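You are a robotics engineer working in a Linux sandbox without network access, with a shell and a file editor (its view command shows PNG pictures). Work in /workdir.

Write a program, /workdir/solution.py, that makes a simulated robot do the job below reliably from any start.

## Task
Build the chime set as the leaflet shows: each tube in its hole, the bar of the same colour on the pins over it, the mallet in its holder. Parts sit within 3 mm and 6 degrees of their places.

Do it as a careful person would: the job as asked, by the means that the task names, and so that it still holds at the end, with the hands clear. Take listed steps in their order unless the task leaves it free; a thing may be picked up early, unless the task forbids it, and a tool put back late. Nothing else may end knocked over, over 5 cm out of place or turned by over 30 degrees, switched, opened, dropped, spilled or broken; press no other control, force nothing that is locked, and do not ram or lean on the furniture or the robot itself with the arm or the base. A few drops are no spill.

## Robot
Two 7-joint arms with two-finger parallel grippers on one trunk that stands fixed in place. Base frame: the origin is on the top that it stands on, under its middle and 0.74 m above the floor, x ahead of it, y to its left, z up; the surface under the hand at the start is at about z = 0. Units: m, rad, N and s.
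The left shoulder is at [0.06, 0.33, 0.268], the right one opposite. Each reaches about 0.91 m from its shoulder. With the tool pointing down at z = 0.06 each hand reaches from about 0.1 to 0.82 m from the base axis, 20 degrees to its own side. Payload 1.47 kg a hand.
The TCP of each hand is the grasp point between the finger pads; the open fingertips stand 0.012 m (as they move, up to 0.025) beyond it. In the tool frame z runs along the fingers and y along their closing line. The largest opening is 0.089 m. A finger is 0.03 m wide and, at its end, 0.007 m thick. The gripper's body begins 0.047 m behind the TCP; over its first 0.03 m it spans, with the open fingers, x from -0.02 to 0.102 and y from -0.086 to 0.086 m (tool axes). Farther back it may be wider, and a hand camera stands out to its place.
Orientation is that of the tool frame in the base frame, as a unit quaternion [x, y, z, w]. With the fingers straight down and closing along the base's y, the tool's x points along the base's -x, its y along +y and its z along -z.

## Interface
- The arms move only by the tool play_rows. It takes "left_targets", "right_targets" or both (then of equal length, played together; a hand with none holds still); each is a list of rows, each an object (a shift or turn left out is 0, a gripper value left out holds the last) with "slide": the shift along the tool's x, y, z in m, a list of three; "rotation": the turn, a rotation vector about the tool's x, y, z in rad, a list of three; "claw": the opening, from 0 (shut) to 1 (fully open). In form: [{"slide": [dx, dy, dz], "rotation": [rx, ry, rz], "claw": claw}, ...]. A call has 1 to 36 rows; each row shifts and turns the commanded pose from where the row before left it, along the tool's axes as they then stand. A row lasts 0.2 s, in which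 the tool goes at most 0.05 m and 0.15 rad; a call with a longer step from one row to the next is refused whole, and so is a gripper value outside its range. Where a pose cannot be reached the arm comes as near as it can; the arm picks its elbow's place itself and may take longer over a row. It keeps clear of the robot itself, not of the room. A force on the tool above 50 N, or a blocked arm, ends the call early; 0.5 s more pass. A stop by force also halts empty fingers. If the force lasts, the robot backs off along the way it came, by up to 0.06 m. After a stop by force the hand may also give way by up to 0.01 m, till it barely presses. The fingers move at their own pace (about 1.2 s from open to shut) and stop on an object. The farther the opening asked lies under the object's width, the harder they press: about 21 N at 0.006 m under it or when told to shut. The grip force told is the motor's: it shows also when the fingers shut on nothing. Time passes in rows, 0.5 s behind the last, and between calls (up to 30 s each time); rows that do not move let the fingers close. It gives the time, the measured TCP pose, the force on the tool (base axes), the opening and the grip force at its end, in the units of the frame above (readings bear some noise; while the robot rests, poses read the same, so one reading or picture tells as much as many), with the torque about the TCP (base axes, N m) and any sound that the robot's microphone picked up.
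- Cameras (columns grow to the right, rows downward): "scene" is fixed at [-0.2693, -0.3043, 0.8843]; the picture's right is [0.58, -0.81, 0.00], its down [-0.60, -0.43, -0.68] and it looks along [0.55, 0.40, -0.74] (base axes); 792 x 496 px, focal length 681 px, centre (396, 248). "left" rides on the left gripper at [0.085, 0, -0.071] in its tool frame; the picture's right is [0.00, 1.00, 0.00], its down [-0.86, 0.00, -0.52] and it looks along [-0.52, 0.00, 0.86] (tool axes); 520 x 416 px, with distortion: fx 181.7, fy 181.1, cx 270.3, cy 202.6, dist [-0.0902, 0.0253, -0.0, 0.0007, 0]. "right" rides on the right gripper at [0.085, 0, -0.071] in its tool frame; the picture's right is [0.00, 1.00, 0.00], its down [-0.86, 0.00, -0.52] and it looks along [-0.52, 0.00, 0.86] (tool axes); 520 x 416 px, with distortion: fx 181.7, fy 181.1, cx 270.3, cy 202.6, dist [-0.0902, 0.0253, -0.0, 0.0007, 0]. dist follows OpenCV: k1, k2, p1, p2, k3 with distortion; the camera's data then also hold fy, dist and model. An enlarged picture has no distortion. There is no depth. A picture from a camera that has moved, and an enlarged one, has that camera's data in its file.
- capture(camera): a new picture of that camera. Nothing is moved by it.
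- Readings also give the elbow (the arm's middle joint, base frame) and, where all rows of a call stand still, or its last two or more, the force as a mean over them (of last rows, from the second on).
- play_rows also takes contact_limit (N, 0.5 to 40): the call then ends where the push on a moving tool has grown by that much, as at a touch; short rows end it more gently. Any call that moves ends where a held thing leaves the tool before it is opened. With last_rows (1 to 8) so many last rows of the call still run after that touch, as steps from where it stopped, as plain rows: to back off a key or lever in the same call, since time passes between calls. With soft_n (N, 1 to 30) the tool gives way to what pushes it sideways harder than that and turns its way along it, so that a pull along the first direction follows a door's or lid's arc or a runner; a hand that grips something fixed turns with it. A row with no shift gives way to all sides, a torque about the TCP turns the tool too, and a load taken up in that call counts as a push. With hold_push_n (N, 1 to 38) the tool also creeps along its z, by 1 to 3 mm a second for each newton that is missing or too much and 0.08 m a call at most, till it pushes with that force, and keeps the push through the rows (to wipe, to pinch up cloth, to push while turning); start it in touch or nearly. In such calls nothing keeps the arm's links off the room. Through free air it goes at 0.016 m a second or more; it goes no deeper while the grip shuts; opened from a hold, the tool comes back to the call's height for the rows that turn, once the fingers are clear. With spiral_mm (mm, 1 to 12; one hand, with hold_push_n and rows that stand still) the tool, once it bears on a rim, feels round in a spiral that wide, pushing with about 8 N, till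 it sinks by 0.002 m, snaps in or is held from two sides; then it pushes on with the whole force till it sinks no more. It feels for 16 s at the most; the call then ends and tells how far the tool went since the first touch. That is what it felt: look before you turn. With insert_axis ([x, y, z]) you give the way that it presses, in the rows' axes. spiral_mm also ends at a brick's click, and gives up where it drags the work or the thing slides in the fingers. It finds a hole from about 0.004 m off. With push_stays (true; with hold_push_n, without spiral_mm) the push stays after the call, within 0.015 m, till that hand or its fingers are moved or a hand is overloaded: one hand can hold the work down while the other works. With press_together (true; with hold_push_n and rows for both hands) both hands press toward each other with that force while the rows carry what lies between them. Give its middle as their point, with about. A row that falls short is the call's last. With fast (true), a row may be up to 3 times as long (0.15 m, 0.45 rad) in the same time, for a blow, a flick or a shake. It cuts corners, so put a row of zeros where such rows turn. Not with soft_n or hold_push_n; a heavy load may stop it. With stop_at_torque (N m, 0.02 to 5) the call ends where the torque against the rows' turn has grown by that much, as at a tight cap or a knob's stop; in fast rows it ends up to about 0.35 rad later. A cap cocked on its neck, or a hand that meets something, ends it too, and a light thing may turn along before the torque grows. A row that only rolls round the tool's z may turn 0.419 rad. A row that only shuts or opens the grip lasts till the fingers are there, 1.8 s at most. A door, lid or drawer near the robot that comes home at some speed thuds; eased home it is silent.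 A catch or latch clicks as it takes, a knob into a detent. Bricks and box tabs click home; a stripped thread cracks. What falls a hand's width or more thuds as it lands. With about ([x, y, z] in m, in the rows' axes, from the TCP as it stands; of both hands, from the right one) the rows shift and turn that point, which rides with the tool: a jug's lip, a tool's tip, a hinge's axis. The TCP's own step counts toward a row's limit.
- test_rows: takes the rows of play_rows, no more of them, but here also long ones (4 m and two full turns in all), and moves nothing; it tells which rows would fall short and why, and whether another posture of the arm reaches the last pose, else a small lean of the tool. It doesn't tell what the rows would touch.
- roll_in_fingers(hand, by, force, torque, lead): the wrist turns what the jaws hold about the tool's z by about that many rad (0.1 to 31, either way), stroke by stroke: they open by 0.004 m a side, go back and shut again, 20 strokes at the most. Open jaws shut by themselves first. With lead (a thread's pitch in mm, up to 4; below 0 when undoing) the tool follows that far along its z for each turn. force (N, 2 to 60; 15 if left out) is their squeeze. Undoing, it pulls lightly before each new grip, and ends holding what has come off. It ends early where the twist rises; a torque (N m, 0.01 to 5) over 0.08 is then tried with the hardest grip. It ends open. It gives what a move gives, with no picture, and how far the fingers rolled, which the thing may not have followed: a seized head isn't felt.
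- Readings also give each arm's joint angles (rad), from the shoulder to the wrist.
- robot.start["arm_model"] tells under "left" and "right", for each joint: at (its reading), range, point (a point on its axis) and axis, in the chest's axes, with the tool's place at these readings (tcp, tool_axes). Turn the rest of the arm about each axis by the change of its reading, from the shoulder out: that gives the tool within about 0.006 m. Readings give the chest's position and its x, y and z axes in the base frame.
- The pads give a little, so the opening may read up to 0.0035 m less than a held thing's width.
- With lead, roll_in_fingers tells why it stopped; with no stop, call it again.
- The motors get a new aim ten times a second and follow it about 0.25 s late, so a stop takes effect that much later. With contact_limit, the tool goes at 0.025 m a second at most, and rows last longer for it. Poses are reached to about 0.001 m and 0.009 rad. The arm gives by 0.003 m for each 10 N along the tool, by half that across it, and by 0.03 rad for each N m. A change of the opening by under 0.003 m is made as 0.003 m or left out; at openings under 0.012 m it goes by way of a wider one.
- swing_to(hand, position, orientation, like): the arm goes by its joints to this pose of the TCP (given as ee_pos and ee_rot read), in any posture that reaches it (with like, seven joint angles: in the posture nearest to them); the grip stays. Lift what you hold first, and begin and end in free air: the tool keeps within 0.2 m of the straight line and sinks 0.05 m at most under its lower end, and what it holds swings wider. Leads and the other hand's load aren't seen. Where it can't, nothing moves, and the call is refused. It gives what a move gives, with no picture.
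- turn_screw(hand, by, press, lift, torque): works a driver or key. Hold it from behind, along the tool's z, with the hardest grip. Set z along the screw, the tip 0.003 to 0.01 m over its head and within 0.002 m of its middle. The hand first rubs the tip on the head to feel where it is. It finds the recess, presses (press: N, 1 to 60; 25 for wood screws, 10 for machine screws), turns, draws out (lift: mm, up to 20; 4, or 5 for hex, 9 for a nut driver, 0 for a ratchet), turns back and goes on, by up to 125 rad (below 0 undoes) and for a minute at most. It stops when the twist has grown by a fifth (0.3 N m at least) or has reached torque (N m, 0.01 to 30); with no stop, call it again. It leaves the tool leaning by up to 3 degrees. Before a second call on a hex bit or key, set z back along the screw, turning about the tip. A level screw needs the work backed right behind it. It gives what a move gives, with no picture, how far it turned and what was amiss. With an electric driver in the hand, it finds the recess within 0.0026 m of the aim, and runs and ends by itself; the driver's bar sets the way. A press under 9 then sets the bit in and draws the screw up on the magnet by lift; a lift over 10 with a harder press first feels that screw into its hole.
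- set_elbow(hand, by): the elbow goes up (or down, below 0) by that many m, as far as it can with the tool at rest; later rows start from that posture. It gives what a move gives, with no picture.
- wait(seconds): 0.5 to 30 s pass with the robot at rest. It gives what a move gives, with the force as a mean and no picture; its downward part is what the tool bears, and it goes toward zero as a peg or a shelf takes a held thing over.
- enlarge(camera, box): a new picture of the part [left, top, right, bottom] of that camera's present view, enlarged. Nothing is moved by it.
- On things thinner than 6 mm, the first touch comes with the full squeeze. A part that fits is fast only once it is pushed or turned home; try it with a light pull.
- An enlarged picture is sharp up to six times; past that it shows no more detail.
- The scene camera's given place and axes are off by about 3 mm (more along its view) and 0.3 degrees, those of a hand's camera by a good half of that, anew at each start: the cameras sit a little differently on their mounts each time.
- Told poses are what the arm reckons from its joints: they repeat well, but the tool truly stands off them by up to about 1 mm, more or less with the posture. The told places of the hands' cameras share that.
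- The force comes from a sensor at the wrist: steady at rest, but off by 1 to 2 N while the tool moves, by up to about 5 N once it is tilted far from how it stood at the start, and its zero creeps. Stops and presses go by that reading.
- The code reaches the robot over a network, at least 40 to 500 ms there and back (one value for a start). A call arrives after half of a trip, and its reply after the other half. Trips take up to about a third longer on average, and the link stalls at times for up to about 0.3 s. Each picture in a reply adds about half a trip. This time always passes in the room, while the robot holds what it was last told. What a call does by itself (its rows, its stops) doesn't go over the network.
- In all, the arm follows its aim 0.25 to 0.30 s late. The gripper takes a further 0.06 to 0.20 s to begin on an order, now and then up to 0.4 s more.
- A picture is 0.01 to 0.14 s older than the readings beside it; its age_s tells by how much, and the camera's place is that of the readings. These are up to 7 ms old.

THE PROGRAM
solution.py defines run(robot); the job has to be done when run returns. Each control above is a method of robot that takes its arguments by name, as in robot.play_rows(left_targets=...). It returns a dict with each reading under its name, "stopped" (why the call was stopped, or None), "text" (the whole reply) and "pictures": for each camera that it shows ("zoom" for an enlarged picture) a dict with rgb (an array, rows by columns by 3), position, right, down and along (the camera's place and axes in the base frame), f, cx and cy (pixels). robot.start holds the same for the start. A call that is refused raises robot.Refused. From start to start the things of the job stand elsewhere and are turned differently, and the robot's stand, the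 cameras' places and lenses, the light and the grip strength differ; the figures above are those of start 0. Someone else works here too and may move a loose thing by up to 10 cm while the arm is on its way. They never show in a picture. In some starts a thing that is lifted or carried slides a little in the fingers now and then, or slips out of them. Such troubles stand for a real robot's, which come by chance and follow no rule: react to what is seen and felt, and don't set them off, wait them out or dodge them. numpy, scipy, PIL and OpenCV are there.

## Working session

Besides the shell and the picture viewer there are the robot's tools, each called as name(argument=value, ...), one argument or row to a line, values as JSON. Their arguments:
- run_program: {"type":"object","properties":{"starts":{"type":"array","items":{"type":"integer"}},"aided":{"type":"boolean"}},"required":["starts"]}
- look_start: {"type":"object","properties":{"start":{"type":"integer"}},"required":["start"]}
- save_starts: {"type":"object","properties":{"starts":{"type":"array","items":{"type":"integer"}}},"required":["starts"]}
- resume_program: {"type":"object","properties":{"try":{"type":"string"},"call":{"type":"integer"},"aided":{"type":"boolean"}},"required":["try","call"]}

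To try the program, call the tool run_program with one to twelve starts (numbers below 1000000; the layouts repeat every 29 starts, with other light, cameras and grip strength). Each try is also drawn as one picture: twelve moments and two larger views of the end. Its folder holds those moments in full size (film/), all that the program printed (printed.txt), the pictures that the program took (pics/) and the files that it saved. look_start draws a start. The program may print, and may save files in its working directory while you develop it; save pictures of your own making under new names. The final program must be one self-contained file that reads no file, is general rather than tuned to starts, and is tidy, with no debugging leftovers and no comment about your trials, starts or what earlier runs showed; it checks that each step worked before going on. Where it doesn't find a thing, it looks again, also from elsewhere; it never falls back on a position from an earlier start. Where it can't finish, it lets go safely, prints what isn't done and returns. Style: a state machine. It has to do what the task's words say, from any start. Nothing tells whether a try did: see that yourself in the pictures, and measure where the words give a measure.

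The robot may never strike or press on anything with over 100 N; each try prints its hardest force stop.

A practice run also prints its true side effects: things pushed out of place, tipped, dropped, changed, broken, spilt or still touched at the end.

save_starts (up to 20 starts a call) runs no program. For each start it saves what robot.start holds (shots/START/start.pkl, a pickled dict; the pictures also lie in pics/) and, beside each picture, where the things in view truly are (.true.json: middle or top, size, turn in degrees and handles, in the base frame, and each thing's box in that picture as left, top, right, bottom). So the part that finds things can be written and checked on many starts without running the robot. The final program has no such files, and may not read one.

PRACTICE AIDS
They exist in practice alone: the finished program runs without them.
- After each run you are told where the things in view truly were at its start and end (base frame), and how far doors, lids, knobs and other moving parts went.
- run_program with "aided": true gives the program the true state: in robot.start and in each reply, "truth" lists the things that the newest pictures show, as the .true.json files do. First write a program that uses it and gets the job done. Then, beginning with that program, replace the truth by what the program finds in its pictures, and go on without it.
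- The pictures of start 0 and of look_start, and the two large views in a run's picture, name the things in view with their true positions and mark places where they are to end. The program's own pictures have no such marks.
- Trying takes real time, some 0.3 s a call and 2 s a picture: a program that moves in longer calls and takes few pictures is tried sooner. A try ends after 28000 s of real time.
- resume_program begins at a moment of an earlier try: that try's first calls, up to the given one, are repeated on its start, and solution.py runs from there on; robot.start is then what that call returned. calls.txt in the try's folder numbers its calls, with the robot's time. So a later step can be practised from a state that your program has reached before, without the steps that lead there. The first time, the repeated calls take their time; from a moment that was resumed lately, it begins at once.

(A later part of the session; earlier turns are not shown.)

```bash
cd /workdir; cat src/e_planner.py
```

```text
# ---------------------------------------------------------------- planning

Grip = namedtuple("Grip", "tool held width opening cost")
Goal = namedtuple("Goal", "kind tool rise cost")
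Plan = namedtuple("Plan", "arm grip route kind")
SEAT, STAND_UP, LAY_DOWN = "seat", "stand up", "lay down"
RESTING, LOOSE = (10, 10, 0.3, 0.7, 0.7, 10), (10,) * 6
FOUND, SURE = 0.6, 0.8
HOVER, HEADROOM, RELEASE_PLAY, MAX_LEAN = 60, 16, 8, np.radians(58)


@functools.cache
def hand_balls(gap):
    return balls(hand_body(gap) + WRIST)


def backed(tool, length):
    return shifted(tool, -length * tool[:3, 2])


def grips_at(part, point, approach, closing, width, depth, cost):
    """Grips with a point of the part depth behind the fingertips; a leaning hand has it near the pads' low edge."""
    across = np.cross(closing, approach)
    rotation = np.column_stack([across, closing, approach])
    tool = pose(apply(part.pose, point) - rotation @ (-8 * across[2], 0, fingertip(width) - depth), rotation)
    cost += 2 * lean(tool) + 4 * abs(closing[2])
    return [Grip(tool, inverse(tool) @ part.pose, width, min(width + play, FULL_OPENING), cost + extra)
            for play, extra in ((12, 0), (7, 0.8))]


def round_grips(part, along, radius, depth, cost):
    """The grips across a round part at a point of its axis, with the closing line about level."""
    axis = part.pose[:3, 2]
    level = unit(np.cross(axis, Z if abs(axis[2]) < 0.99 else X))
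    grips = []
    for spin in np.radians(np.arange(0, 360, 15)):
        closing = turn(spin * axis) @ level
        for slant in np.radians(np.arange(-180, 180, 7.5 if abs(axis[2]) < 0.7 else 15)):
            approach = turn(slant * closing) @ -axis
            if abs(closing[2]) < 0.3 and -approach[2] > np.cos(MAX_LEAN):
                grips += grips_at(part, along * Z, approach, closing, 2 * radius, depth, cost)
    return grips


def grips_for(part):
    along, across, axis = part.pose[:3, :3].T
    if isinstance(part, Mallet):
        return round_grips(part, 0, BALL_RADIUS, 16 if axis[2] > 0.7 else 7, 0)
    grips = []
    if isinstance(part, Bar):
        for sense, slant, roll, depth in itertools.product(
                (1, -1), (0, 0.25, -0.25, 0.5, -0.5), (0, 0.12, -0.12, 0.24, -0.24), (5, 3.4, 1.9)):
            leaning = turn(roll * along) @ turn(slant * across)
            grips += grips_at(part, part.foot / 2, leaning @ -axis, sense * leaning @ across,
                              BAR_WIDTH, depth + 7 * abs(roll), 0.7 * (5 - depth) + 2 * abs(slant) + 4 * abs(roll))
        return grips
    if axis[2] > -0.5:
        grips += round_grips(part, -COLLAR_HEIGHT / 2, COLLAR_RADIUS, 8, 0)
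    if axis[2] < 0.5:
        grips += round_grips(part, 9 - part.length, TUBE_RADIUS, 6, 0.8)
    if abs(axis[2]) < 0.3:
        for sense, slant in itertools.product((1, -1), (0, 0.2, -0.2, 0.4, -0.4, 0.6, -0.6)):
            grips += grips_at(part, part.foot / 2, turn(slant * axis) @ unit(axis * axis[2] - Z), sense * axis,
                              part.length, 7, 1.0)
    return grips


def crossings(start, goal, turns):
    """Ways from one pose to another by one of the turns, the low and short ones first: rise, cross, sink."""
    first = tool_angles(start)
    for extra, aisle, slanted in itertools.product((0, 30, 70, 120, 180), (None, 260, 225), (False, True)):
        height = max(start[2, 3], goal[2, 3]) + extra
        if extra and height > 420 or slanted and max(lean(start), lean(goal)) < 0.1:
            continue
        ends = []
        for end in (start, goal):
            way = end[:3, 2] / end[2, 2] if slanted else Z
            ends.append(shifted(end, way * (height - end[2, 3])))
        a, b = (np.array([aisle, end[1, 3], height]) if aisle else end[:3, 3] for end in ends)
        for winding, change in enumerate(turns):
            count = int(np.abs(change).max() // 1.2) + 1
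            crossing = [tool_pose(a + (b - a) * k / count, *(first + change * k / count)) for k in range(count + 1)]
            yield winding, [ends[0], *crossing, ends[1], goal]


class Bay:
    """Knows where things are, and finds grips, goals and ways that keep clear of them."""

    def __init__(self):
        self.bench, self.frame, self.leaflet = Bench(), Frame(), Leaflet()
        self.tubes, self.bars, self.mallet = [Tube(n) for n in NOTES], [Bar(n) for n in NOTES], Mallet()
        self.parts = [*self.tubes, *self.bars, self.mallet]
        self.lying_place = None

    def solids(self, but=None):
        return [s for thing in (self.bench, self.frame, self.leaflet, *self.parts) if thing is not but
                for s in thing.solids()]

    def supports(self):
        return placed(self.bench.pose, self.bench.supports)

    def floor(self, point):
        """The height of the deck, the rack, the board or the table under a point."""
        if (np.abs(apply(inverse(self.frame.pose), point)[:2]) < (62, 130)).all():
            return DECK_TOP
        x, y, _ = apply(inverse(self.bench.pose), point)
        if abs(x) < 45 and 160 < y < 376:
            return RACK_TOP
        return BOARD_TOP if abs(x) < 100 and -404 < y < 386 else 0

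    def trials(self, eye, patch, part, rests):
        """The resting poses in which the part would show its colour on the line from the eye to the patch."""
        trials = []
        for (at, shifts), floor in itertools.product(rests, (0, BOARD_TOP, RACK_TOP, DECK_TOP)):
            mark = apply(at, part.mark)
            place = eye + (patch - eye) * (mark[2] + floor - eye[2]) / (patch[2] - eye[2])
            if self.floor(place) == floor:
                trials.append((shifted(at, place - mark), shifts))
        return trials

    def identify(self, view, part, patch):
        """The best fit of the part at rest where a patch of its colour shows."""
        others, rests, matches = self.solids(part) + STAND, part.rests(), []
        for some in (rests[:1], rests[1:]):
            matches.append(recognise(view, part, self.trials(view.eye, patch, part, some), RESTING, others))
            if matches[-1].quality > SURE:
                break
        return best_of(matches)

    def candidates(self, view, part, centre, reach):
        """Poses in which a wide picture may show the part, the likeliest first."""
        coloured = [s for thing in (self.leaflet, *self.parts) if thing is not part for s in thing.solids(4)]
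        points = patches(view, part.hues, centre * (1, 1, 0) + 15 * Z, reach)
        found = []
        for patch in points[~hidden(view.eye, points, coloured + self.bench.solids() + view.blinds)][:6]:
            found.append(self.identify(view, part, patch))
            if found[-1].quality > SURE:
                break
        return [match.pose for match in sorted(found, key=lambda match: -match.quality)[:3] if match.quality > 0.4]

    def seat(self, part):
        return self.frame.pose @ part.seat

    def seated(self, part, proud=0):
        if part.pose is None:
            return False
        off = inverse(self.seat(part)) @ part.pose
        aligned = abs(off[0, 0]) > np.cos(0.06) and off[2, 2] > 0.9 if isinstance(part, Bar) else off[2, 2] > np.cos(0.1)
        return np.hypot(*off[:2, 3]) < part.play and -2.5 < off[2, 3] < 2.5 + proud and aligned

    def lift(self, part, tool):
        """The way out of a grip: up until the part is free of any hole, stand or pins, then back."""
        foot = apply(part.pose, part.foot)
        rim = DECK_TOP + (PIN_TOP if isinstance(part, Bar) else HOLDER[2])
        if np.hypot(*(foot - self.frame.pose[:3, 3])[:2] / (75, 170)) > 1.25:
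            rim = Bench.stand_top if isinstance(part, Mallet) else 0
        free = shifted(tool, Z * (8 + (max(rim - foot[2], 0) if part.pose[2, 2] > 0.9 else 0)))
        return [free, backed(free, 30)]

    def room(self, spheres, tools, part):
        """For each tool pose the gap between the balls and the things about; -1 if they touch the bench top."""
        spheres = carried(spheres, tools)
        return np.where(clearance(spheres, self.supports(), 2).min(1) > 0.5,
                        clearance(spheres, self.solids(part) + STAND, 10).min(1), -1)

    def follow(self, arm, joints, waypoints, part=None):
        """The joints after a move, or None if it is out of reach or takes a link too near to a thing."""
        followed = arm.follow(joints, waypoints)
        if followed is not None and clearance(followed[1], self.solids(part) + self.supports() + MAST).min() > 6:
            return followed[0]
        return None

    def routes(self, arm, joints, start, goal, spheres, part=None):
        """Free ways to the goal, each with the joints at its end."""
        obstacles = self.solids(part) + self.supports() + STAND
        margin = min(12, clearance(carried(spheres, [start, goal]), obstacles).min() - 1.5)
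        misses = [0, 0]
        for winding, waypoints in crossings(start, goal, arm.turns(joints, start, goal)):
            if misses[winding] >= 6:
                continue
            end = self.follow(arm, joints, [start] + waypoints, part)
            if end is None:
                misses[winding] += 1
            elif clearance(carried(spheres, between([start] + waypoints, 12, 0.08)), obstacles).min() > margin:
                yield waypoints, end

    def spots(self, part):
        """Level, free places on the board where a tube can be set down, the roomiest first."""
        places = apply(self.bench.pose, grid(35, 70, 105) + (0, -265, BOARD_TOP))
        room = clearance(np.column_stack([places + 30 * Z, np.zeros(len(places))]), self.solids(part) + STAND, 150)
        return [places[k] for k in np.argsort(-room)[:6] if room[k] > 45]

    def goals(self, arm, part, kind, grip):
        """Tool poses that put a part, held in this grip, onto its seat or onto a free spot; the best first."""
        held = inverse(grip.held)
        if kind == LAY_DOWN:
            place, rise = self.lying_place, HEADROOM
            sideways = (place[:3, :3] @ held[:3, :3])[:, 2]
            axis = place[:3, 2]
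            spin = turn_between(unit(sideways - axis * (axis @ sideways)), unit(axis * axis[2] - Z))
            tools = [pose(place[:3, 3], spin @ place[:3, :3]) @ held]
        else:
            places = [self.seat(part)] if kind == SEAT else [pose(spot - part.foot) for spot in self.spots(part)]
            rise = HEADROOM + (part.travel if kind == SEAT else 0)
            spins = np.radians(np.arange(0, 360, 180 if isinstance(part, Bar) else 15 if kind == SEAT else 30))
            if isinstance(part, Bar):
                spins = spins[[int((grip.tool @ grip.held)[:3, 0] @ places[0][:3, 0] < 0)]]
            else:
                spins = spins - tool_angles(held)[0]
            tools = [place @ pose((0, 0, 0), turn(spin * Z)) @ held for place in places for spin in spins]
        tools = [tool for tool in tools if lean(tool) < MAX_LEAN + 0.1]
        spheres = np.vstack([hand_balls(grip.width), hand_balls(grip.width + RELEASE_PLAY)])
        goals = []
        for short in (0, 2, 4, 6) if kind == SEAT else (0,):
            if not tools:
                break
            gaps = self.room(spheres, [shifted(tool, short * Z) for tool in tools], part)
            for tool, gap in zip(tools, gaps):
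                yaw = tool_angles(tool)[0]
                cost = 0.3 * abs(arm.twist(tool) - arm.twist(grip.tool)) + 0.1 * (short - gap) + arm.effort(tool)
                if gap > 1:
                    goals.append(Goal(kind, shifted(tool, short * Z), rise - short,
                                      cost + 2 * (kind == SEAT) * abs(np.sin(yaw))))
            tools = [tool for tool, gap in zip(tools, gaps) if gap <= 1]
        return sorted(goals, key=lambda goal: goal.cost)

    def carries(self, arm, joints, start, part, grip, goals):
        """The goals that the loaded hand can get to, each with its way."""
        hand = hand_balls(grip.width)
        loaded = np.vstack([hand, balls(placed(grip.held, part.body), 5)])
        for goal in goals:
            above = shifted(goal.tool, goal.rise * Z)
            if self.room(hand, between([above, goal.tool], 8, 1) + [backed(goal.tool, HOVER)], part).min() < 1:
                continue
            for route, end in itertools.islice(self.routes(arm, joints, start, above, loaded, part), 2):
                if self.follow(arm, end, [above, goal.tool, backed(goal.tool, HOVER)], part) is not None:
                    yield goal, route
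                    break

    def free_grips(self, part):
        """The grips in which the open hand touches nothing; tight ones cost more."""
        grips, free = grips_for(part), []
        for opening in {grip.opening for grip in grips}:
            alike = [grip for grip in grips if grip.opening == opening]
            gaps = self.room(hand_balls(opening), [grip.tool for grip in alike], part)
            free += [grip._replace(cost=grip.cost + 2.5 * (1 - gap / 10) ** 2) for grip, gap in zip(alike, gaps) if gap > 1]
        return free

    def pick(self, arms, part, kind, allows):
        """The best arm, grip and way there from which the part can be put to a goal of this kind."""
        options = [(grip.cost + arm.effort(grip.tool) + 0.6 * arm.parked(), arm, grip)
                   for grip in self.free_grips(part) for arm in arms]
        refused, failures = [], 0
        for _, arm, grip in sorted(options, key=lambda option: option[0]):
            if len(refused) > 12 or failures > 80:
                break
            if sum(a is arm and np.trace(tool[:3, :3].T @ grip.tool[:3, :3]) > 2.85 for a, tool in refused) > 1:
                continue
            if kind != LAY_DOWN and grip.held[2, 2] > -np.cos(MAX_LEAN + 0.1):
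                continue
            hover, lift = backed(grip.tool, HOVER), self.lift(part, grip.tool)
            if self.room(hand_balls(grip.opening), between([hover, grip.tool, *lift], 6, 1), part).min() < 1:
                continue
            goals = self.goals(arm, part, kind, grip)
            ways = self.routes(arm, arm.joints, arm.tool, hover, hand_balls(max(grip.opening, round(arm.gap)))) if goals else ()
            for route, joints in itertools.islice(ways, 1):
                joints = self.follow(arm, joints, [hover, grip.tool, *lift], part)
                carries = () if joints is None else self.carries(arm, joints, lift[-1], part, grip, goals[:12])
                for goal, onward in itertools.islice(carries, 2):
                    if allows(arm, [*route, grip.tool, *lift, *onward, goal.tool]):
                        return Plan(arm, grip, route, kind)
                    refused.append((arm, grip.tool))
            failures += bool(goals)
        return None

    def find_lying_place(self, arms, part, allows):
        """A pose in which the tube, once laid there, can be taken with a leaning hand and stood up."""
        actual = part.pose
        try:
            for spot, angle in itertools.product(self.spots(part), np.radians((-90, -135, 180, 135, 90, -45, 45, 0))):
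                part.pose = part.lying(spot, heading(angle))
                plan = self.pick(arms, part, STAND_UP, allows)
                if plan and self.room(hand_balls(plan.grip.opening + 20), [backed(plan.grip.tool, 6)], part)[0] >= 10:
                    return part.pose
        finally:
            part.pose = actual
        return None

    def plan(self, arms, part, allows):
        """How to take a part: straight to its seat if that can be done, else by way of a better pose."""
        plan = self.pick(arms, part, SEAT, allows) if part.pose[2, 2] > 0.9 or not isinstance(part, Tube) else None
        if plan is None and isinstance(part, Tube):
            plan = self.pick(arms, part, STAND_UP, allows)
            if plan is None:
                self.lying_place = self.find_lying_place(arms, part, allows)
                plan = self.lying_place is not None and self.pick(arms, part, LAY_DOWN, allows)
        return plan
```

```bash
cd /workdir; cat src/f_job.py; cat dev/debug.py
```

```text
# ---------------------------------------------------------------- the job

# Places to look from: the arm, the tool's place in the bench's axes, and its yaw in degrees.
LOOKOUTS = (("right", (-10, -230, 330), 180), ("left", (-10, 270, 330), 180), ("right", (-10, -20, 330), 180),
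            ("right", (-10, -380, 330), 180), ("left", (-10, 130, 300), 90), ("right", (-10, -170, 300), -90),
            ("right", (0, -150, 300), 90), ("left", (-10, 400, 300), 135))
STILL = (1.5, 1.5, 0.5, 0.05, 0.05, 0.2)
MOST_TRIES, MOST_ENTRIES = 10, 6


def surroundings(thing, at, margin):
    """Points that span the thing at a pose, with a margin."""
    spheres = balls(placed(at, thing.body), 6)
    return (spheres[:, None, :3] + grid(1, 1, 1, 1) * (spheres[:, 3:, None] + margin)).reshape(-1, 3)


def strayed(part, a, b):
    """The most by which an end of the part differs between two poses."""
    ends = np.array([X, -X]) * part.length / 2 if isinstance(part, Bar) else np.array([np.zeros(3), part.foot])
    return np.linalg.norm(apply(a, ends) - apply(b, ends), axis=1).max()


class Job:
    """The state machine: each state is a method that returns the next state."""

    def __init__(self, robot):
        self.robot, self.bay = robot, Bay()
        self.arms = {side: Arm(robot, side) for side in ("left", "right")}
        self.arm = self.part = self.plan = self.grip = self.goal = None
        self.entries = self.checks = 0

    def run(self):
        state = self.find_frame
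        while state:
            state = state()

    # ------------------------------------------------------------ moving and looking

    def travel(self, arm, goal):
        """Takes an empty hand to a pose by a free way."""
        if distance(arm.tool, goal) < 5 and np.allclose(arm.tool[:3, :3], goal[:3, :3], atol=0.05):
            return True
        routes = self.bay.routes(arm, arm.joints, arm.tool, goal, hand_balls(round(arm.gap)))
        for route, _ in itertools.islice(routes, 6):
            if arm.allows(route):
                return not arm.move(route)
        return False

    def make_way(self, arm):
        """Parks the other arm."""
        return all(self.travel(other, other.parking) for other in self.arms.values() if other is not arm)

    def allows(self, arm, waypoints):
        return self.make_way(arm) and arm.allows(waypoints)

    def visit(self, arm, place, yaw):
        """Takes a hand to a place given in the bench's axes."""
        self.make_way(arm)
        return self.travel(arm, self.bay.bench.pose @ tool_pose(place, np.radians(yaw)))

    def locate(self, arm, part, guess, least=FOUND):
        """Looks closely for a part near a guess, and notes its pose if it is there."""
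        view = arm.look(surroundings(part, guess, 20))
        if view is None:
            return False
        others = self.bay.solids(part) + STAND
        match = recognise(view, part, [(guess, grid(2, 16, 16))], RESTING, others)
        if match.quality < SURE:
            loose = recognise(view, part, [(guess, grid(3, 12, 12, 12))], LOOSE, others)
            match = loose if loose.quality > match.quality + 0.1 else match
        if match.quality > least:
            part.pose = match.pose
        return match.quality > least

    def scan(self, arm, parts):
        """Looks for missing parts from where the hand is: first in a wide picture, then closely."""
        bay, centre = self.bay, arm.tool[:3, 3] * (1, 1, 0)
        wide = arm.look(centre + grid(250, 250, 250))
        for part in parts:
            if part.tries and self.locate(arm, part, bay.seat(part), SURE):
                continue
            if part is bay.mallet and self.locate(arm, part, bay.bench.pose @ pose(Bench.stand + part.length * Z)):
                continue
            for guess in bay.candidates(wide, part, centre, 300):
                match = bay.identify(arm.look(surroundings(part, guess, 20)) or wide, part, apply(guess, part.mark))
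                if match.quality > FOUND:
                    part.pose = match.pose
                    break

    def search(self, parts, near):
        """Goes from lookout to lookout, the nearest first, until the parts are found."""
        near = apply(inverse(self.bay.bench.pose), near)
        for part in parts:
            part.pose = None
        for side, place, yaw in sorted(LOOKOUTS, key=lambda lookout: abs(lookout[1][1] - near[1]) + 2 * abs(180 - abs(lookout[2]))):
            missing = [part for part in parts if part.pose is None]
            if missing and self.visit(self.arms[side], place, yaw):
                self.scan(self.arms[side], missing)

    def calibrate(self, arm):
        """Looks at the level frame with the hand turned three ways, which gives its pose and the camera's bias."""
        frame = self.bay.frame
        slopes, values = [np.diag([0.02, 0.02, 1, 0.05, 0.05, 0.05, 50, 50, 50])], [np.zeros(9)]
        for yaw in (90, 135, 180):
            if not self.visit(arm, (0, 0, 200), arm.sign * yaw):
                continue
            view = arm.look(apply(frame.pose, grid(75, 75, 75)))
            match = recognise(view, frame, [(frame.pose, grid(2, 16, 16))], (10, 10, 10, 2, 2, 2), [])
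            if match.quality > FOUND:
                centre = match.pose[:3, 3]
                slopes += [np.hstack([np.diag([1, 1, 0]), -view.axes, np.cross(np.eye(3), centre - view.eye) @ view.axes]),
                           200 * np.hstack([np.diag([0, 0, 1]), np.zeros((3, 3)), -view.axes])]
                values += [centre - frame.pose[:3, 3], 200 * turn_vector(match.pose[:3, :3] @ frame.pose[:3, :3].T)]
        change = np.linalg.lstsq(np.vstack(slopes), np.concatenate(values), rcond=None)[0]
        frame.pose = pose(frame.pose[:3, 3] + change[:3] * (1, 1, 0), turn(change[2] * Z) @ frame.pose[:3, :3])
        arm.bias = arm.bias + change[3:]
        return len(values) >= 5

    def holds(self):
        return -5 < self.arm.gap - self.grip.width < 4

    def inspect(self, with_frame):
        """Measures how the part sits in the hand and, in the same picture, where the frame is."""
        arm, part, bay = self.arm, self.part, self.bay
        guess, axes = arm.tool @ self.grip.held, arm.tool[:3, :3]
        points = surroundings(part, guess, 8)
        if with_frame:
            points = np.vstack([points, apply(bay.seat(part), part.foot + part.travel * Z) + grid(25, 25, 25)])
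        view, others = arm.look(points), bay.solids(part)
        spread = (4, 1, 4, 5 if isinstance(part, Mallet) or abs(axes[2, 1]) > 0.1 else 1.5, 6, 1.5)
        match = recognise(view, part, [(guess, grid(1, 4, 1, 4) @ axes.T)], spread, others, axes)
        if match.quality < SURE:
            pinch = apply(arm.tool, (0, 0, fingertip(arm.gap) - 8))
            swings = [pose(pinch, turn(angle * axes[:, 1])) @ pose(-pinch) for angle in np.radians(np.arange(-40, 41, 4))]
            slid = recognise(view, part, [(swing @ guess, grid(2, 20, 0, 20) @ axes.T) for swing in swings], spread, others, axes)
            match = slid if slid.quality > match.quality + 0.1 else match
        if match.quality < 0.5:
            return False
        part.pose = match.pose
        self.grip = self.grip._replace(held=inverse(arm.tool) @ part.pose)
        if with_frame:
            match = fit(view, bay.frame, bay.frame.pose, STILL, 2.5, [s for p in bay.parts for s in p.solids(1)])
            if match.quality > FOUND:
                bay.frame.pose = match.pose
        return True

    # ------------------------------------------------------------ states

    def find_frame(self):
        """Draws the hands back from the wall and looks for the frame and the leaflet behind it."""
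        bay, left = self.bay, self.arms["left"]
        for arm in self.arms.values():
            arm.move([tool_pose((280, arm.tool[1, 3], 360))], gap=44)
        places = [(pose(cell + (280, 120, DECK_TOP)), grid(3, 45, 45)) for cell in grid(90, 90, 180)]
        for y in (left.tool[1, 3], 200, -50):
            lookout = tool_pose((280, y, 360))
            if not left.allows([lookout]) or left.move([lookout]):
                continue
            views = [arm.look(grid(500, 500, 500) + 500 * X) for arm in self.arms.values()]
            views.append(View(self.robot.capture(camera="scene")["pictures"]["scene"]))
            for view in views:
                match = recognise(view, bay.frame, places, (10, 10, 1, 0.1, 0.1, 3), [])
                if match.quality > SURE and match.seen > 100:
                    level = turn(turn_vector(match.pose[:3, :3])[2] * Z)
                    bay.bench.pose = pose(match.pose[:3, 3] * (1, 1, 0), level)
                    bay.frame.pose = shifted(bay.bench.pose, DECK_TOP * Z)
                    behind = bay.bench.pose @ Bench.leaflet
                    trials = [(behind @ pose((0, 0, 0), turn(angle * Z)), grid(3, 15, 90)) for angle in (-0.04, 0, 0.04)]
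                    match = best_of(recognise(view, bay.leaflet, trials, (5, 10, 1, 0.3, 0.3, 1), bay.frame.solids(8))
                                    for view in views)
                    bay.leaflet.pose = match.pose if match.quality > 0.5 else behind
                    return self.survey
        print("The frame was not found; nothing was built.")
        return None

    def survey(self):
        bay = self.bay
        for side, parts, y in (("left", bay.bars, 270), ("right", [bay.mallet, *bay.tubes], -230)):
            self.calibrate(self.arms[side])
            bay.bench.pose = shifted(bay.frame.pose, -DECK_TOP * Z)
            self.search(parts, apply(bay.bench.pose, y * Y))
        return self.choose

    def choose(self):
        """Takes up the next part of the leaflet's present step for which there is a way."""
        bay = self.bay
        tubes = [tube for tube in bay.tubes if not bay.seated(tube)]
        bars = [bar for bar, tube in zip(bay.bars, bay.tubes) if not bay.seated(bar) and tube not in tubes]
        for step in (tubes, bars, [] if bay.seated(bay.mallet) else [bay.mallet]):
            step = [part for part in step if part.tries < MOST_TRIES]
            known = [part for part in step if part.pose is not None]
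            for part in sorted(known, key=lambda part: (part.pose[2, 2] < 0.9, distance(part.pose, bay.frame.pose))):
                self.plan = bay.plan(list(self.arms.values()), part, self.allows)
                if self.plan:
                    self.arm, self.part, self.grip = self.plan.arm, part, self.plan.grip
                    part.tries += 1
                    return self.approach
            if step:
                for part in step:
                    part.tries += 3
                self.search(step, (known or [bay.frame])[0].pose[:3, 3])
                return self.choose
        return self.check

    def approach(self):
        """Goes to just above the part and looks at it again."""
        arm, part, planned = self.arm, self.part, self.part.pose
        if arm.move(self.plan.route, gap=self.grip.opening):
            return self.recover
        if not self.locate(arm, part, planned):
            return self.recover
        tool = part.pose @ inverse(self.grip.held)
        way = between([backed(tool, HOVER), tool], 6, 1)
        if strayed(part, planned, part.pose) > 8 or self.bay.room(hand_balls(self.grip.opening), way, part).min() < 0.3:
            return self.choose
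        self.grip = self.grip._replace(tool=tool)
        return self.grasp

    def grasp(self):
        arm, tool = self.arm, self.grip.tool
        arm.move([backed(tool, 30)], step=15)
        for back in (3, 0):
            if arm.move([backed(tool, back)], step=5, contact_limit=6):
                arm.move([backed(arm.tool, 40)], step=10)
                return self.recover
        arm.set_gap(0)
        if not self.holds():
            arm.set_gap(self.grip.opening)
            arm.move([backed(tool, HOVER)], step=15)
            return self.recover
        arm.move(self.bay.lift(self.part, tool), step=10)
        self.entries = 0
        return self.carry if self.holds() else self.recover

    def carry(self):
        """Takes the part to above its goal."""
        arm, part, bay = self.arm, self.part, self.bay
        grip = self.grip._replace(tool=arm.tool)
        part.pose = arm.tool @ grip.held
        for goal, route in itertools.islice(bay.carries(arm, arm.joints, arm.tool, part, grip,
                                                        bay.goals(arm, part, self.plan.kind, grip)), 6):
            if arm.allows(route + [goal.tool]):
                self.goal = goal
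                arm.move(route + [shifted(route[-1], (goal.kind == SEAT) * part.sidestep * Y)], step=35)
                return self.align if self.holds() else self.recover
        return self.put_aside

    def align(self):
        """Corrects the goal for the way the part sits in the hand."""
        arm, part, bay, goal = self.arm, self.part, self.bay, self.goal
        self.entries += 1
        if self.entries > MOST_ENTRIES:
            return self.put_aside
        seating, held = goal.kind == SEAT, self.grip.held
        target = inverse(bay.frame.pose) @ goal.tool @ held
        beside = shifted(goal.tool, goal.rise * Z + seating * part.sidestep * Y)
        if distance(arm.tool, beside) > 3:
            arm.move([beside], step=15)
        if not self.holds():
            return self.recover
        if not self.inspect(seating):
            return self.align
        if strayed(part, held, self.grip.held) > 5:
            return self.carry
        self.goal = goal._replace(tool=bay.frame.pose @ target @ inverse(self.grip.held))
        return self.lower

    def lower(self):
        """Closes in on the mouth by the arm's readings, then feels the part down to its goal."""
        arm, part, (kind, tool, rise, _) = self.arm, self.part, self.goal
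        mouth = rise - HEADROOM
        arm.move([shifted(tool, (mouth + 10) * Z)], step=10)
        stopped = any(arm.move([shifted(tool, (mouth + height) * Z)], step=3, contact_limit=6) for height in (5, 2))
        unloaded = arm.force[2]
        if not stopped:
            heights = [*np.arange(mouth + 1, mouth - 5, -1), *np.arange(mouth - 6, 3, -4)] if mouth else []
            heights += [3, 2, 1, 0, -1] if mouth else [1, 0, -1, -2]
            arm.play([shifted(tool, height * Z) for height in heights], contact_limit=7)
        if not self.holds():
            return self.recover
        above = arm.tool[2, 3] - tool[2, 3]
        if above < 4 and (not isinstance(part, Bar) or not self.inspect(False) or self.bay.seated(part, part.travel - mouth + 2)):
            for _ in range(3):
                if arm.force[2] - unloaded > 1.2:
                    arm.move([shifted(arm.aim, Z)])
            return self.release
        arm.move([shifted(arm.tool, (rise - above) * Z)], step=8)
        return self.align

    def release(self):
        """Lets go, draws back and looks where the part has come to rest."""
        arm, part = self.arm, self.part
        guess = self.goal.tool @ self.grip.held
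        if self.goal.kind == SEAT:
            guess[2, 3] = self.bay.seat(part)[2, 3]
        arm.set_gap(self.grip.width + RELEASE_PLAY)
        arm.move([backed(arm.aim, HOVER)], step=15)
        arm.raise_elbow()
        return self.choose if self.locate(arm, part, guess) else self.recover

    def put_aside(self):
        """Sets a part that cannot be seated in this grip down on a free spot of the board."""
        arm, part, bay = self.arm, self.part, self.bay
        loaded = np.vstack([hand_balls(self.grip.width), balls(placed(self.grip.held, part.body), 5)])
        spheres = carried(loaded, [arm.tool])[0]
        lowest = (spheres[:, 2] - spheres[:, 3]).min()
        centre = apply(arm.tool @ self.grip.held, part.foot / 2)
        for spot in bay.spots(part):
            above = shifted(arm.tool, spot - centre * (1, 1, 0) + (20 - lowest) * Z)
            route, _ = next(bay.routes(arm, arm.joints, arm.tool, above, loaded, part), (None, None))
            if route and arm.allows(route):
                arm.move(route)
                break
        arm.move([shifted(arm.tool, -40 * Z)], step=2, contact_limit=4)
        arm.set_gap(self.grip.width + RELEASE_PLAY)
        arm.move([backed(arm.tool, HOVER)], step=12)
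        return self.recover

    def recover(self):
        """The part is not where it was thought to be: gets clear, and looks for it and the loose parts like it."""
        arm, bay = self.arm, self.bay
        near = arm.tool[:3, 3]
        self.part.pose = None
        if arm.gap < 20:
            arm.set_gap(30)
        self.search([self.part], near)
        return self.choose

    def check(self):
        """Looks the finished set over once more, and takes up again whatever is out of place."""
        bay, arm = self.bay, self.arm or self.arms["right"]
        self.checks += 1
        if self.checks < 3 and self.visit(arm, (-10, -50, 310), 180):
            for part in (*bay.bars, bay.mallet):
                if bay.seated(part) and not (self.locate(arm, part, part.pose) and bay.seated(part)):
                    self.part = part
                    return self.recover
        return self.finish

    def finish(self):
        for arm in self.arms.values():
            self.travel(arm, arm.parking)
        undone = [part.name for part in self.bay.parts if not self.bay.seated(part)]
        print("Not in place: " + ", ".join(undone) + "." if undone else "The chime set is built.")


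def run(robot):
    Job(robot).run()


# ---- development only
import time as _time, pickle as _pickle
np.set_printoptions(precision=1, suppress=True, linewidth=200)
_LOG = open('log.txt', 'w'); _VIEWS = []; _T0 = _time.time(); _NOW = [0.0]
class _TimeUp(BaseException): pass
def _log(*a):
    print(f'[{_time.time()-_T0:4.0f} {_NOW[0]:4.0f}]', *a, file=_LOG, flush=True)
    if _time.time() - _T0 > 2400 and a[0] != 'bias': raise _TimeUp
def _ang(t): return np.degrees(tool_angles(t)).round().astype(int)
def _pp(t): return 'None' if t is None else f'{t[:3,3]} z{t[:3,2]*57.3}' + (f' yaw{np.degrees(np.arctan2(t[1,0],t[0,0])):.1f}')
_read = Arm.read
def read(self, reply):
    _NOW[0] = reply['time_s']; return _read(self, reply)
Arm.read = read
_play = Arm.play
def play(self, rows, gap=None, **o):
    s = _play(self, rows, gap, **o)
    _log(f'    play {self.side} n{len(rows)} {o.get("contact_limit","")} -> {self.tool[:3,3]} {np.degrees(tool_angles(self.tool))} gap{self.gap:.1f} F{self.force} q{self.joints}', s or ''); return s
Arm.play = play
_allows = Arm.allows
def allows(self, w):
    r = _allows(self, w)
    if not r:
        try: t = self.robot.test_rows(**{self.side + "_targets": rows_along(between([self.aim] + w, 500, 1.5))})['text'][:300]
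        except self.robot.Refused as e: t = str(e)[:200]
        _log('    NOT ALLOWED', self.side, w[-1][:3, 3], _ang(w[-1]), t.replace('\n', ' '))
    return r
Arm.allows = allows
_raise = Arm.raise_elbow
def raise_elbow(self):
    q, t = self.joints, self.tool; _raise(self)
    if q is not self.joints: _log('    elbow', q, '->', self.joints, (self.tool - t)[:3, 3])
Arm.raise_elbow = raise_elbow
_look = Arm.look
def look(self, *a, **k):
    v = _look(self, *a, **k)
    if v is not None:
        v.number = len(_VIEWS); v.fits = []
        _VIEWS.append(dict(png=cv2.imencode('.png', np.clip(v.rgb + .5, 0, 255).astype(np.uint8))[1], fits=v.fits, tool=self.tool, gap=self.gap,
                           **{k: getattr(v, k) for k in ('eye', 'axes', 'focal', 'centre', 'distortion', 'size')}))
    return v
Arm.look = look
def _note(view, thing, m, start, spread, others):
    if hasattr(view, 'fits') and m.pose is not None: view.fits.append((thing.name, m.pose, m.quality, start, tuple(spread), [tuple(s) for s in others]))
    _log(f'    fit v{getattr(view,"number","-")} {thing.name} q{m.quality:.2f} n{m.seen} {_pp(m.pose)}', '' if m.pose is None or start is None else f'd{(m.pose-start)[:3,3]}')
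_recognise, _fit, _depth = recognise, fit, [0]
def recognise(view, thing, trials, spread, others, *a):
    _depth[0] += 1; m = _recognise(view, thing, trials, spread, others, *a); _depth[0] -= 1
    if m.quality > 0.45 or len(trials) == 1 and spread != RESTING: _note(view, thing, m, trials[0][0] if len(trials) == 1 else None, spread, others)
    return m
def fit(view, thing, start, spread, reach, others, *a):
    m = _fit(view, thing, start, spread, reach, others, *a)
    if not _depth[0]: _note(view, thing, m, start, spread, others)
    return m
_travel = Job.travel
def travel(self, arm, goal):
    r = _travel(self, arm, goal)
    if not r: _log('  NO TRAVEL', arm.side, arm.tool[:3, 3], _ang(arm.tool), arm.joints, '->', goal[:3, 3], _ang(goal))
    return r
Job.travel = travel
_plan = Bay.plan
def plan(self, arms, part, allows):
    t = _time.time(); p = _plan(self, arms, part, allows)
    if p: _log(f'  plan {part.name} {p.arm.side} {p.kind} at{p.grip.tool[:3,3]} {_ang(p.grip.tool)} w{p.grip.width:.0f}/{p.grip.opening:.0f} c{p.grip.cost:.1f} {_time.time()-t:.1f}s')
    else: _log(f'  NO PLAN {part.name} {_pp(part.pose)} {_time.time()-t:.1f}s')
    return p
Bay.plan = plan
def _run(self):
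    state = self.find_frame; states = []
    try:
        while state:
            _log(state.__name__.upper(), self.part.name if self.part else '')
            if state.__name__ == 'lower': _log('  goal', self.goal.kind, self.goal.tool[:3, 3], np.degrees(tool_angles(self.goal.tool)), 'rise', self.goal.rise, 'held', _pp(self.grip.held))
            if state.__name__ == 'choose':
                states.append(dict(poses={t.name: t.pose for t in (self.bay.bench, self.bay.frame, self.bay.leaflet, *self.bay.parts)}, arms={s: (a.tool, a.joints, a.gap, a.bias) for s, a in self.arms.items()}))
            state = state()
    except _TimeUp:
        print('practice time cap')
    finally:
        _log('bias', [(a.bias[:3], a.bias[3:] * 57.3) for a in self.arms.values()], 'frame', _pp(self.bay.frame.pose))
        _pickle.dump((_VIEWS, states), open('views.pkl', 'wb'))
Job.run = _run
```

```bash
cd /workdir; ls dev runs view | head -100; cat dev/x2.py dev/d1.py dev/vw.py dev/ed.py dev/sm.sh dev/sq.sh
```

```text
dev:
base.py
collect1.py
d1.py
debug.py
ed.py
g1.py
g2.py
g3.py
h1.py
lib.py
mont.py
p1.py
r1.py
r2.py
r3.py
s1.py
s2.py
sm.sh
sq.sh
t1.py
t2.py
t3.py
t4.py
t5.py
t6.py
truth.py
v1.py
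vis0.py
vw.py
x1.py
x2.py

runs:
003_start7
004_start0
005_start0
006_start0
007_start0
008_start0
009_start2
010_start0
011_start0
011_start1
012_start0
013_start1
013_start3
013_start4
013_start5
014_start0
014_start11
014_start13
014_start15
014_start2
014_start6
014_start7
014_start9
015_start0
015_start1
015_start2
015_start3
015_start4
015_start5
015_start6
015_start7

view:
m1.png
m2.png
z10.png
z13.png
z16.png
z30.png
z44.png
z8.png

# drop experiment
def run(robot):
    import random
    job = Job(robot); bay = job.bay; out = []
    random.seed(int(robot.start['left_ee_pos'][0] * 1e4))
    def truth(arm): return robot.capture(camera=arm.side).get('truth')
    try:
        job.find_frame(); job.survey()
        order = [bay.bars[k] for k in (3, 1, 0, 4, 2)] + [t for t in bay.tubes if t.pose is not None and t.pose[2, 2] > .9][:3] + [bay.mallet]
        for part in order:
            if part.pose is None: continue
            job.plan = bay.pick(list(job.arms.values()), part, SEAT, job.allows)
            if not job.plan: _log('NO PLAN', part.name); continue
            job.arm, job.part, job.grip = job.plan.arm, part, job.plan.grip; arm = job.arm
            if job.approach() != job.grasp or job.grasp() != job.carry:
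                _log('NO GRASP', part.name); part.pose = None; continue
            grip = job.grip._replace(tool=arm.tool); part.pose = arm.tool @ grip.held
            goal, route = next(bay.carries(arm, arm.joints, arm.tool, part, grip, bay.goals(arm, part, SEAT, grip)), (None, None))
            if route:
                path = between([arm.aim] + route + [shifted(route[-1], part.sidestep * Y)], 35, 0.14)[1:]
                k = random.randint(1, len(path)); rows = rows_along([arm.aim] + path[:k + 1] + [path[min(k, len(path) - 1)]] * 2)[-36:]
                for r in rows[k - 1:]: r['claw'] = (grip.width + 14) / 89
                arm.aim = None; arm.read(robot.play_rows(**{arm.side + '_targets': rows}))
                _log('DROP', part.name, k, len(path), arm.tool[:3, 3])
            else: arm.set_gap(50)
            part.pose = None
            near = apply(inverse(bay.bench.pose), arm.tool[:3, 3]); rec = dict(name=part.name, near=arm.tool[:3, 3], side=arm.side, views=[], truths=[],
                poses={t.name: t.pose for t in (bay.bench, bay.frame, bay.leaflet, *bay.parts)})
            for dx, dy, yaw in ((0, 0, 180), (0, 100, 180), (0, -100, 180), (-30, 0, 90 * arm.sign)):
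                if job.visit(arm, (-10 + dx, near[1] + dy, 300), yaw):
                    a = arm.look(arm.tool[:3, 3] * (1, 1, 0) + grid(250, 250, 250))
                    b = arm.look(rec['near'] * (1, 1, 0) + 50 * Z + grid(50, 100, 100, 50))
                    rec['views'].append((a.number, b.number if b else None)); rec['truths'].append(truth(arm))
            out.append(rec)
    except _TimeUp: pass
    finally:
        _pickle.dump((_VIEWS, out), open('views.pkl', 'wb'))
from vw import *
ims=[]
for a in sys.argv[1:]:
    r,i=a.split(':'); V,R=loadrun('15.'+r); rec=R[int(i)]
    o=V[rec['views'][0][1]]; im=cv2.imdecode(o['png'],1)[:,:,::-1].copy()
    cv2.putText(im,a+' '+rec['name'],(4,14),0,.5,(255,255,255),1,cv2.LINE_AA); ims.append(im)
mont(ims,'/workdir/view/m1.png',4,.66)
from lib import *
import pickle
def rundir(n):
    a,_,b=str(n).partition('.'); return sorted(glob.glob(f'/workdir/runs/{int(a):03d}_start{b or "*"}'))[0]
def loadrun(n): return pickle.load(open(rundir(n)+'/views.pkl','rb'))
def mkview(o):
    v=View.__new__(View); v.__dict__.update({k:o[k] for k in('eye','axes','focal','centre','distortion','size')})
    v.rgb=cv2.imdecode(o['png'],1).astype(np.float32); v.layers={}; v.blinds=placed(o['tool'],hand_body(o['gap']),1); return v
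_b=Bay(); THINGS={t.name:t for t in(_b.frame,_b.leaflet,*_b.parts)}
def mkbay(state):
    bay=Bay()
    for t in(bay.bench,bay.frame,bay.leaflet,*bay.parts): t.pose=state['poses'][t.name]
    return bay
if __name__=='__main__':
    V,S=loadrun(sys.argv[1]); ims=[]
    for k in map(int,sys.argv[2:]):
        o=V[k]; v=mkview(o); best={}
        for f in o['fits']:
            if f[0] not in best or f[2]>best[f[0]][2]: best[f[0]]=f
        im=np.clip(v.rgb,0,255).astype(np.uint8)[:,:,::-1].copy()
        for name,at,q,st,sp,others in best.values():
            P,N,K=v.edges(THINGS[name],at,[Solid(*s) for s in others])
            for p,kk in zip(v.project(P),K): cv2.circle(im,tuple(np.round(p*16).astype(int).tolist()),16,[(255,255,0),(0,255,0),(255,0,0),(255,0,255)][kk],-1,cv2.LINE_AA,4)
        cv2.putText(im,f'{k} '+' '.join(f'{f[0]}:{f[2]:.2f}' for f in best.values()),(4,14),0,.45,(255,255,255),1,cv2.LINE_AA); ims.append(im)
    n=len(ims); mont(ims,'/workdir/view/m1.png',min(n,3 if n!=4 else 2) if n<10 else 4,1 if n<=4 else .8 if n<10 else .62)
def edit(p,*pairs):
    p='/workdir/'+p; s=open(p).read()
    for a,b in pairs:
        assert s.count(a)>=1,(p,a)
        s=s.replace(a,b)
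    open(p,'w').write(s)
def cut(p,start,end,new):
    p='/workdir/'+p; s=open(p).read(); a=s.index(start); b=s.index(end,a) if end else len(s); open(p,'w').write(s[:a]+new+s[b:])
#!/bin/sh
# condensed log: states on one line per pick, with notable events
grep -vE "^\[[ 0-9]*\] +(fit|goal)" $1/log.txt | awk '
/ play /{ if ($0 ~ /stopped/ && $0 !~ /as much as was asked/) {sub(/.*q\[[^]]*\] /,""); printf " <%s>", substr($0,1,90)} else if ($0 ~ /stopped/) printf "!"; next}
/ plan | NO PLAN|NO TRAVEL/{printf "\n%s", substr($0,1,125); next}
/NOT ALLOWED/{printf "x"; next}
/elbow/{printf " e"; next}
/^\[[ 0-9]*\] [A-Z_]+/{sub(/^\[[ 0-9]*\] /,""); printf " %s", tolower($1); next}
END{print ""}'
#!/bin/sh
# like sm.sh but without uneventful picks
/workdir/dev/sm.sh $1 | sed -E 's/approach grasp carry align lower!? release( e)? choose/OK/; s/ [0-9.]+s / /' | grep -vE "seat at.* OKx*$" | grep -v "NO PLAN orange bar"
```

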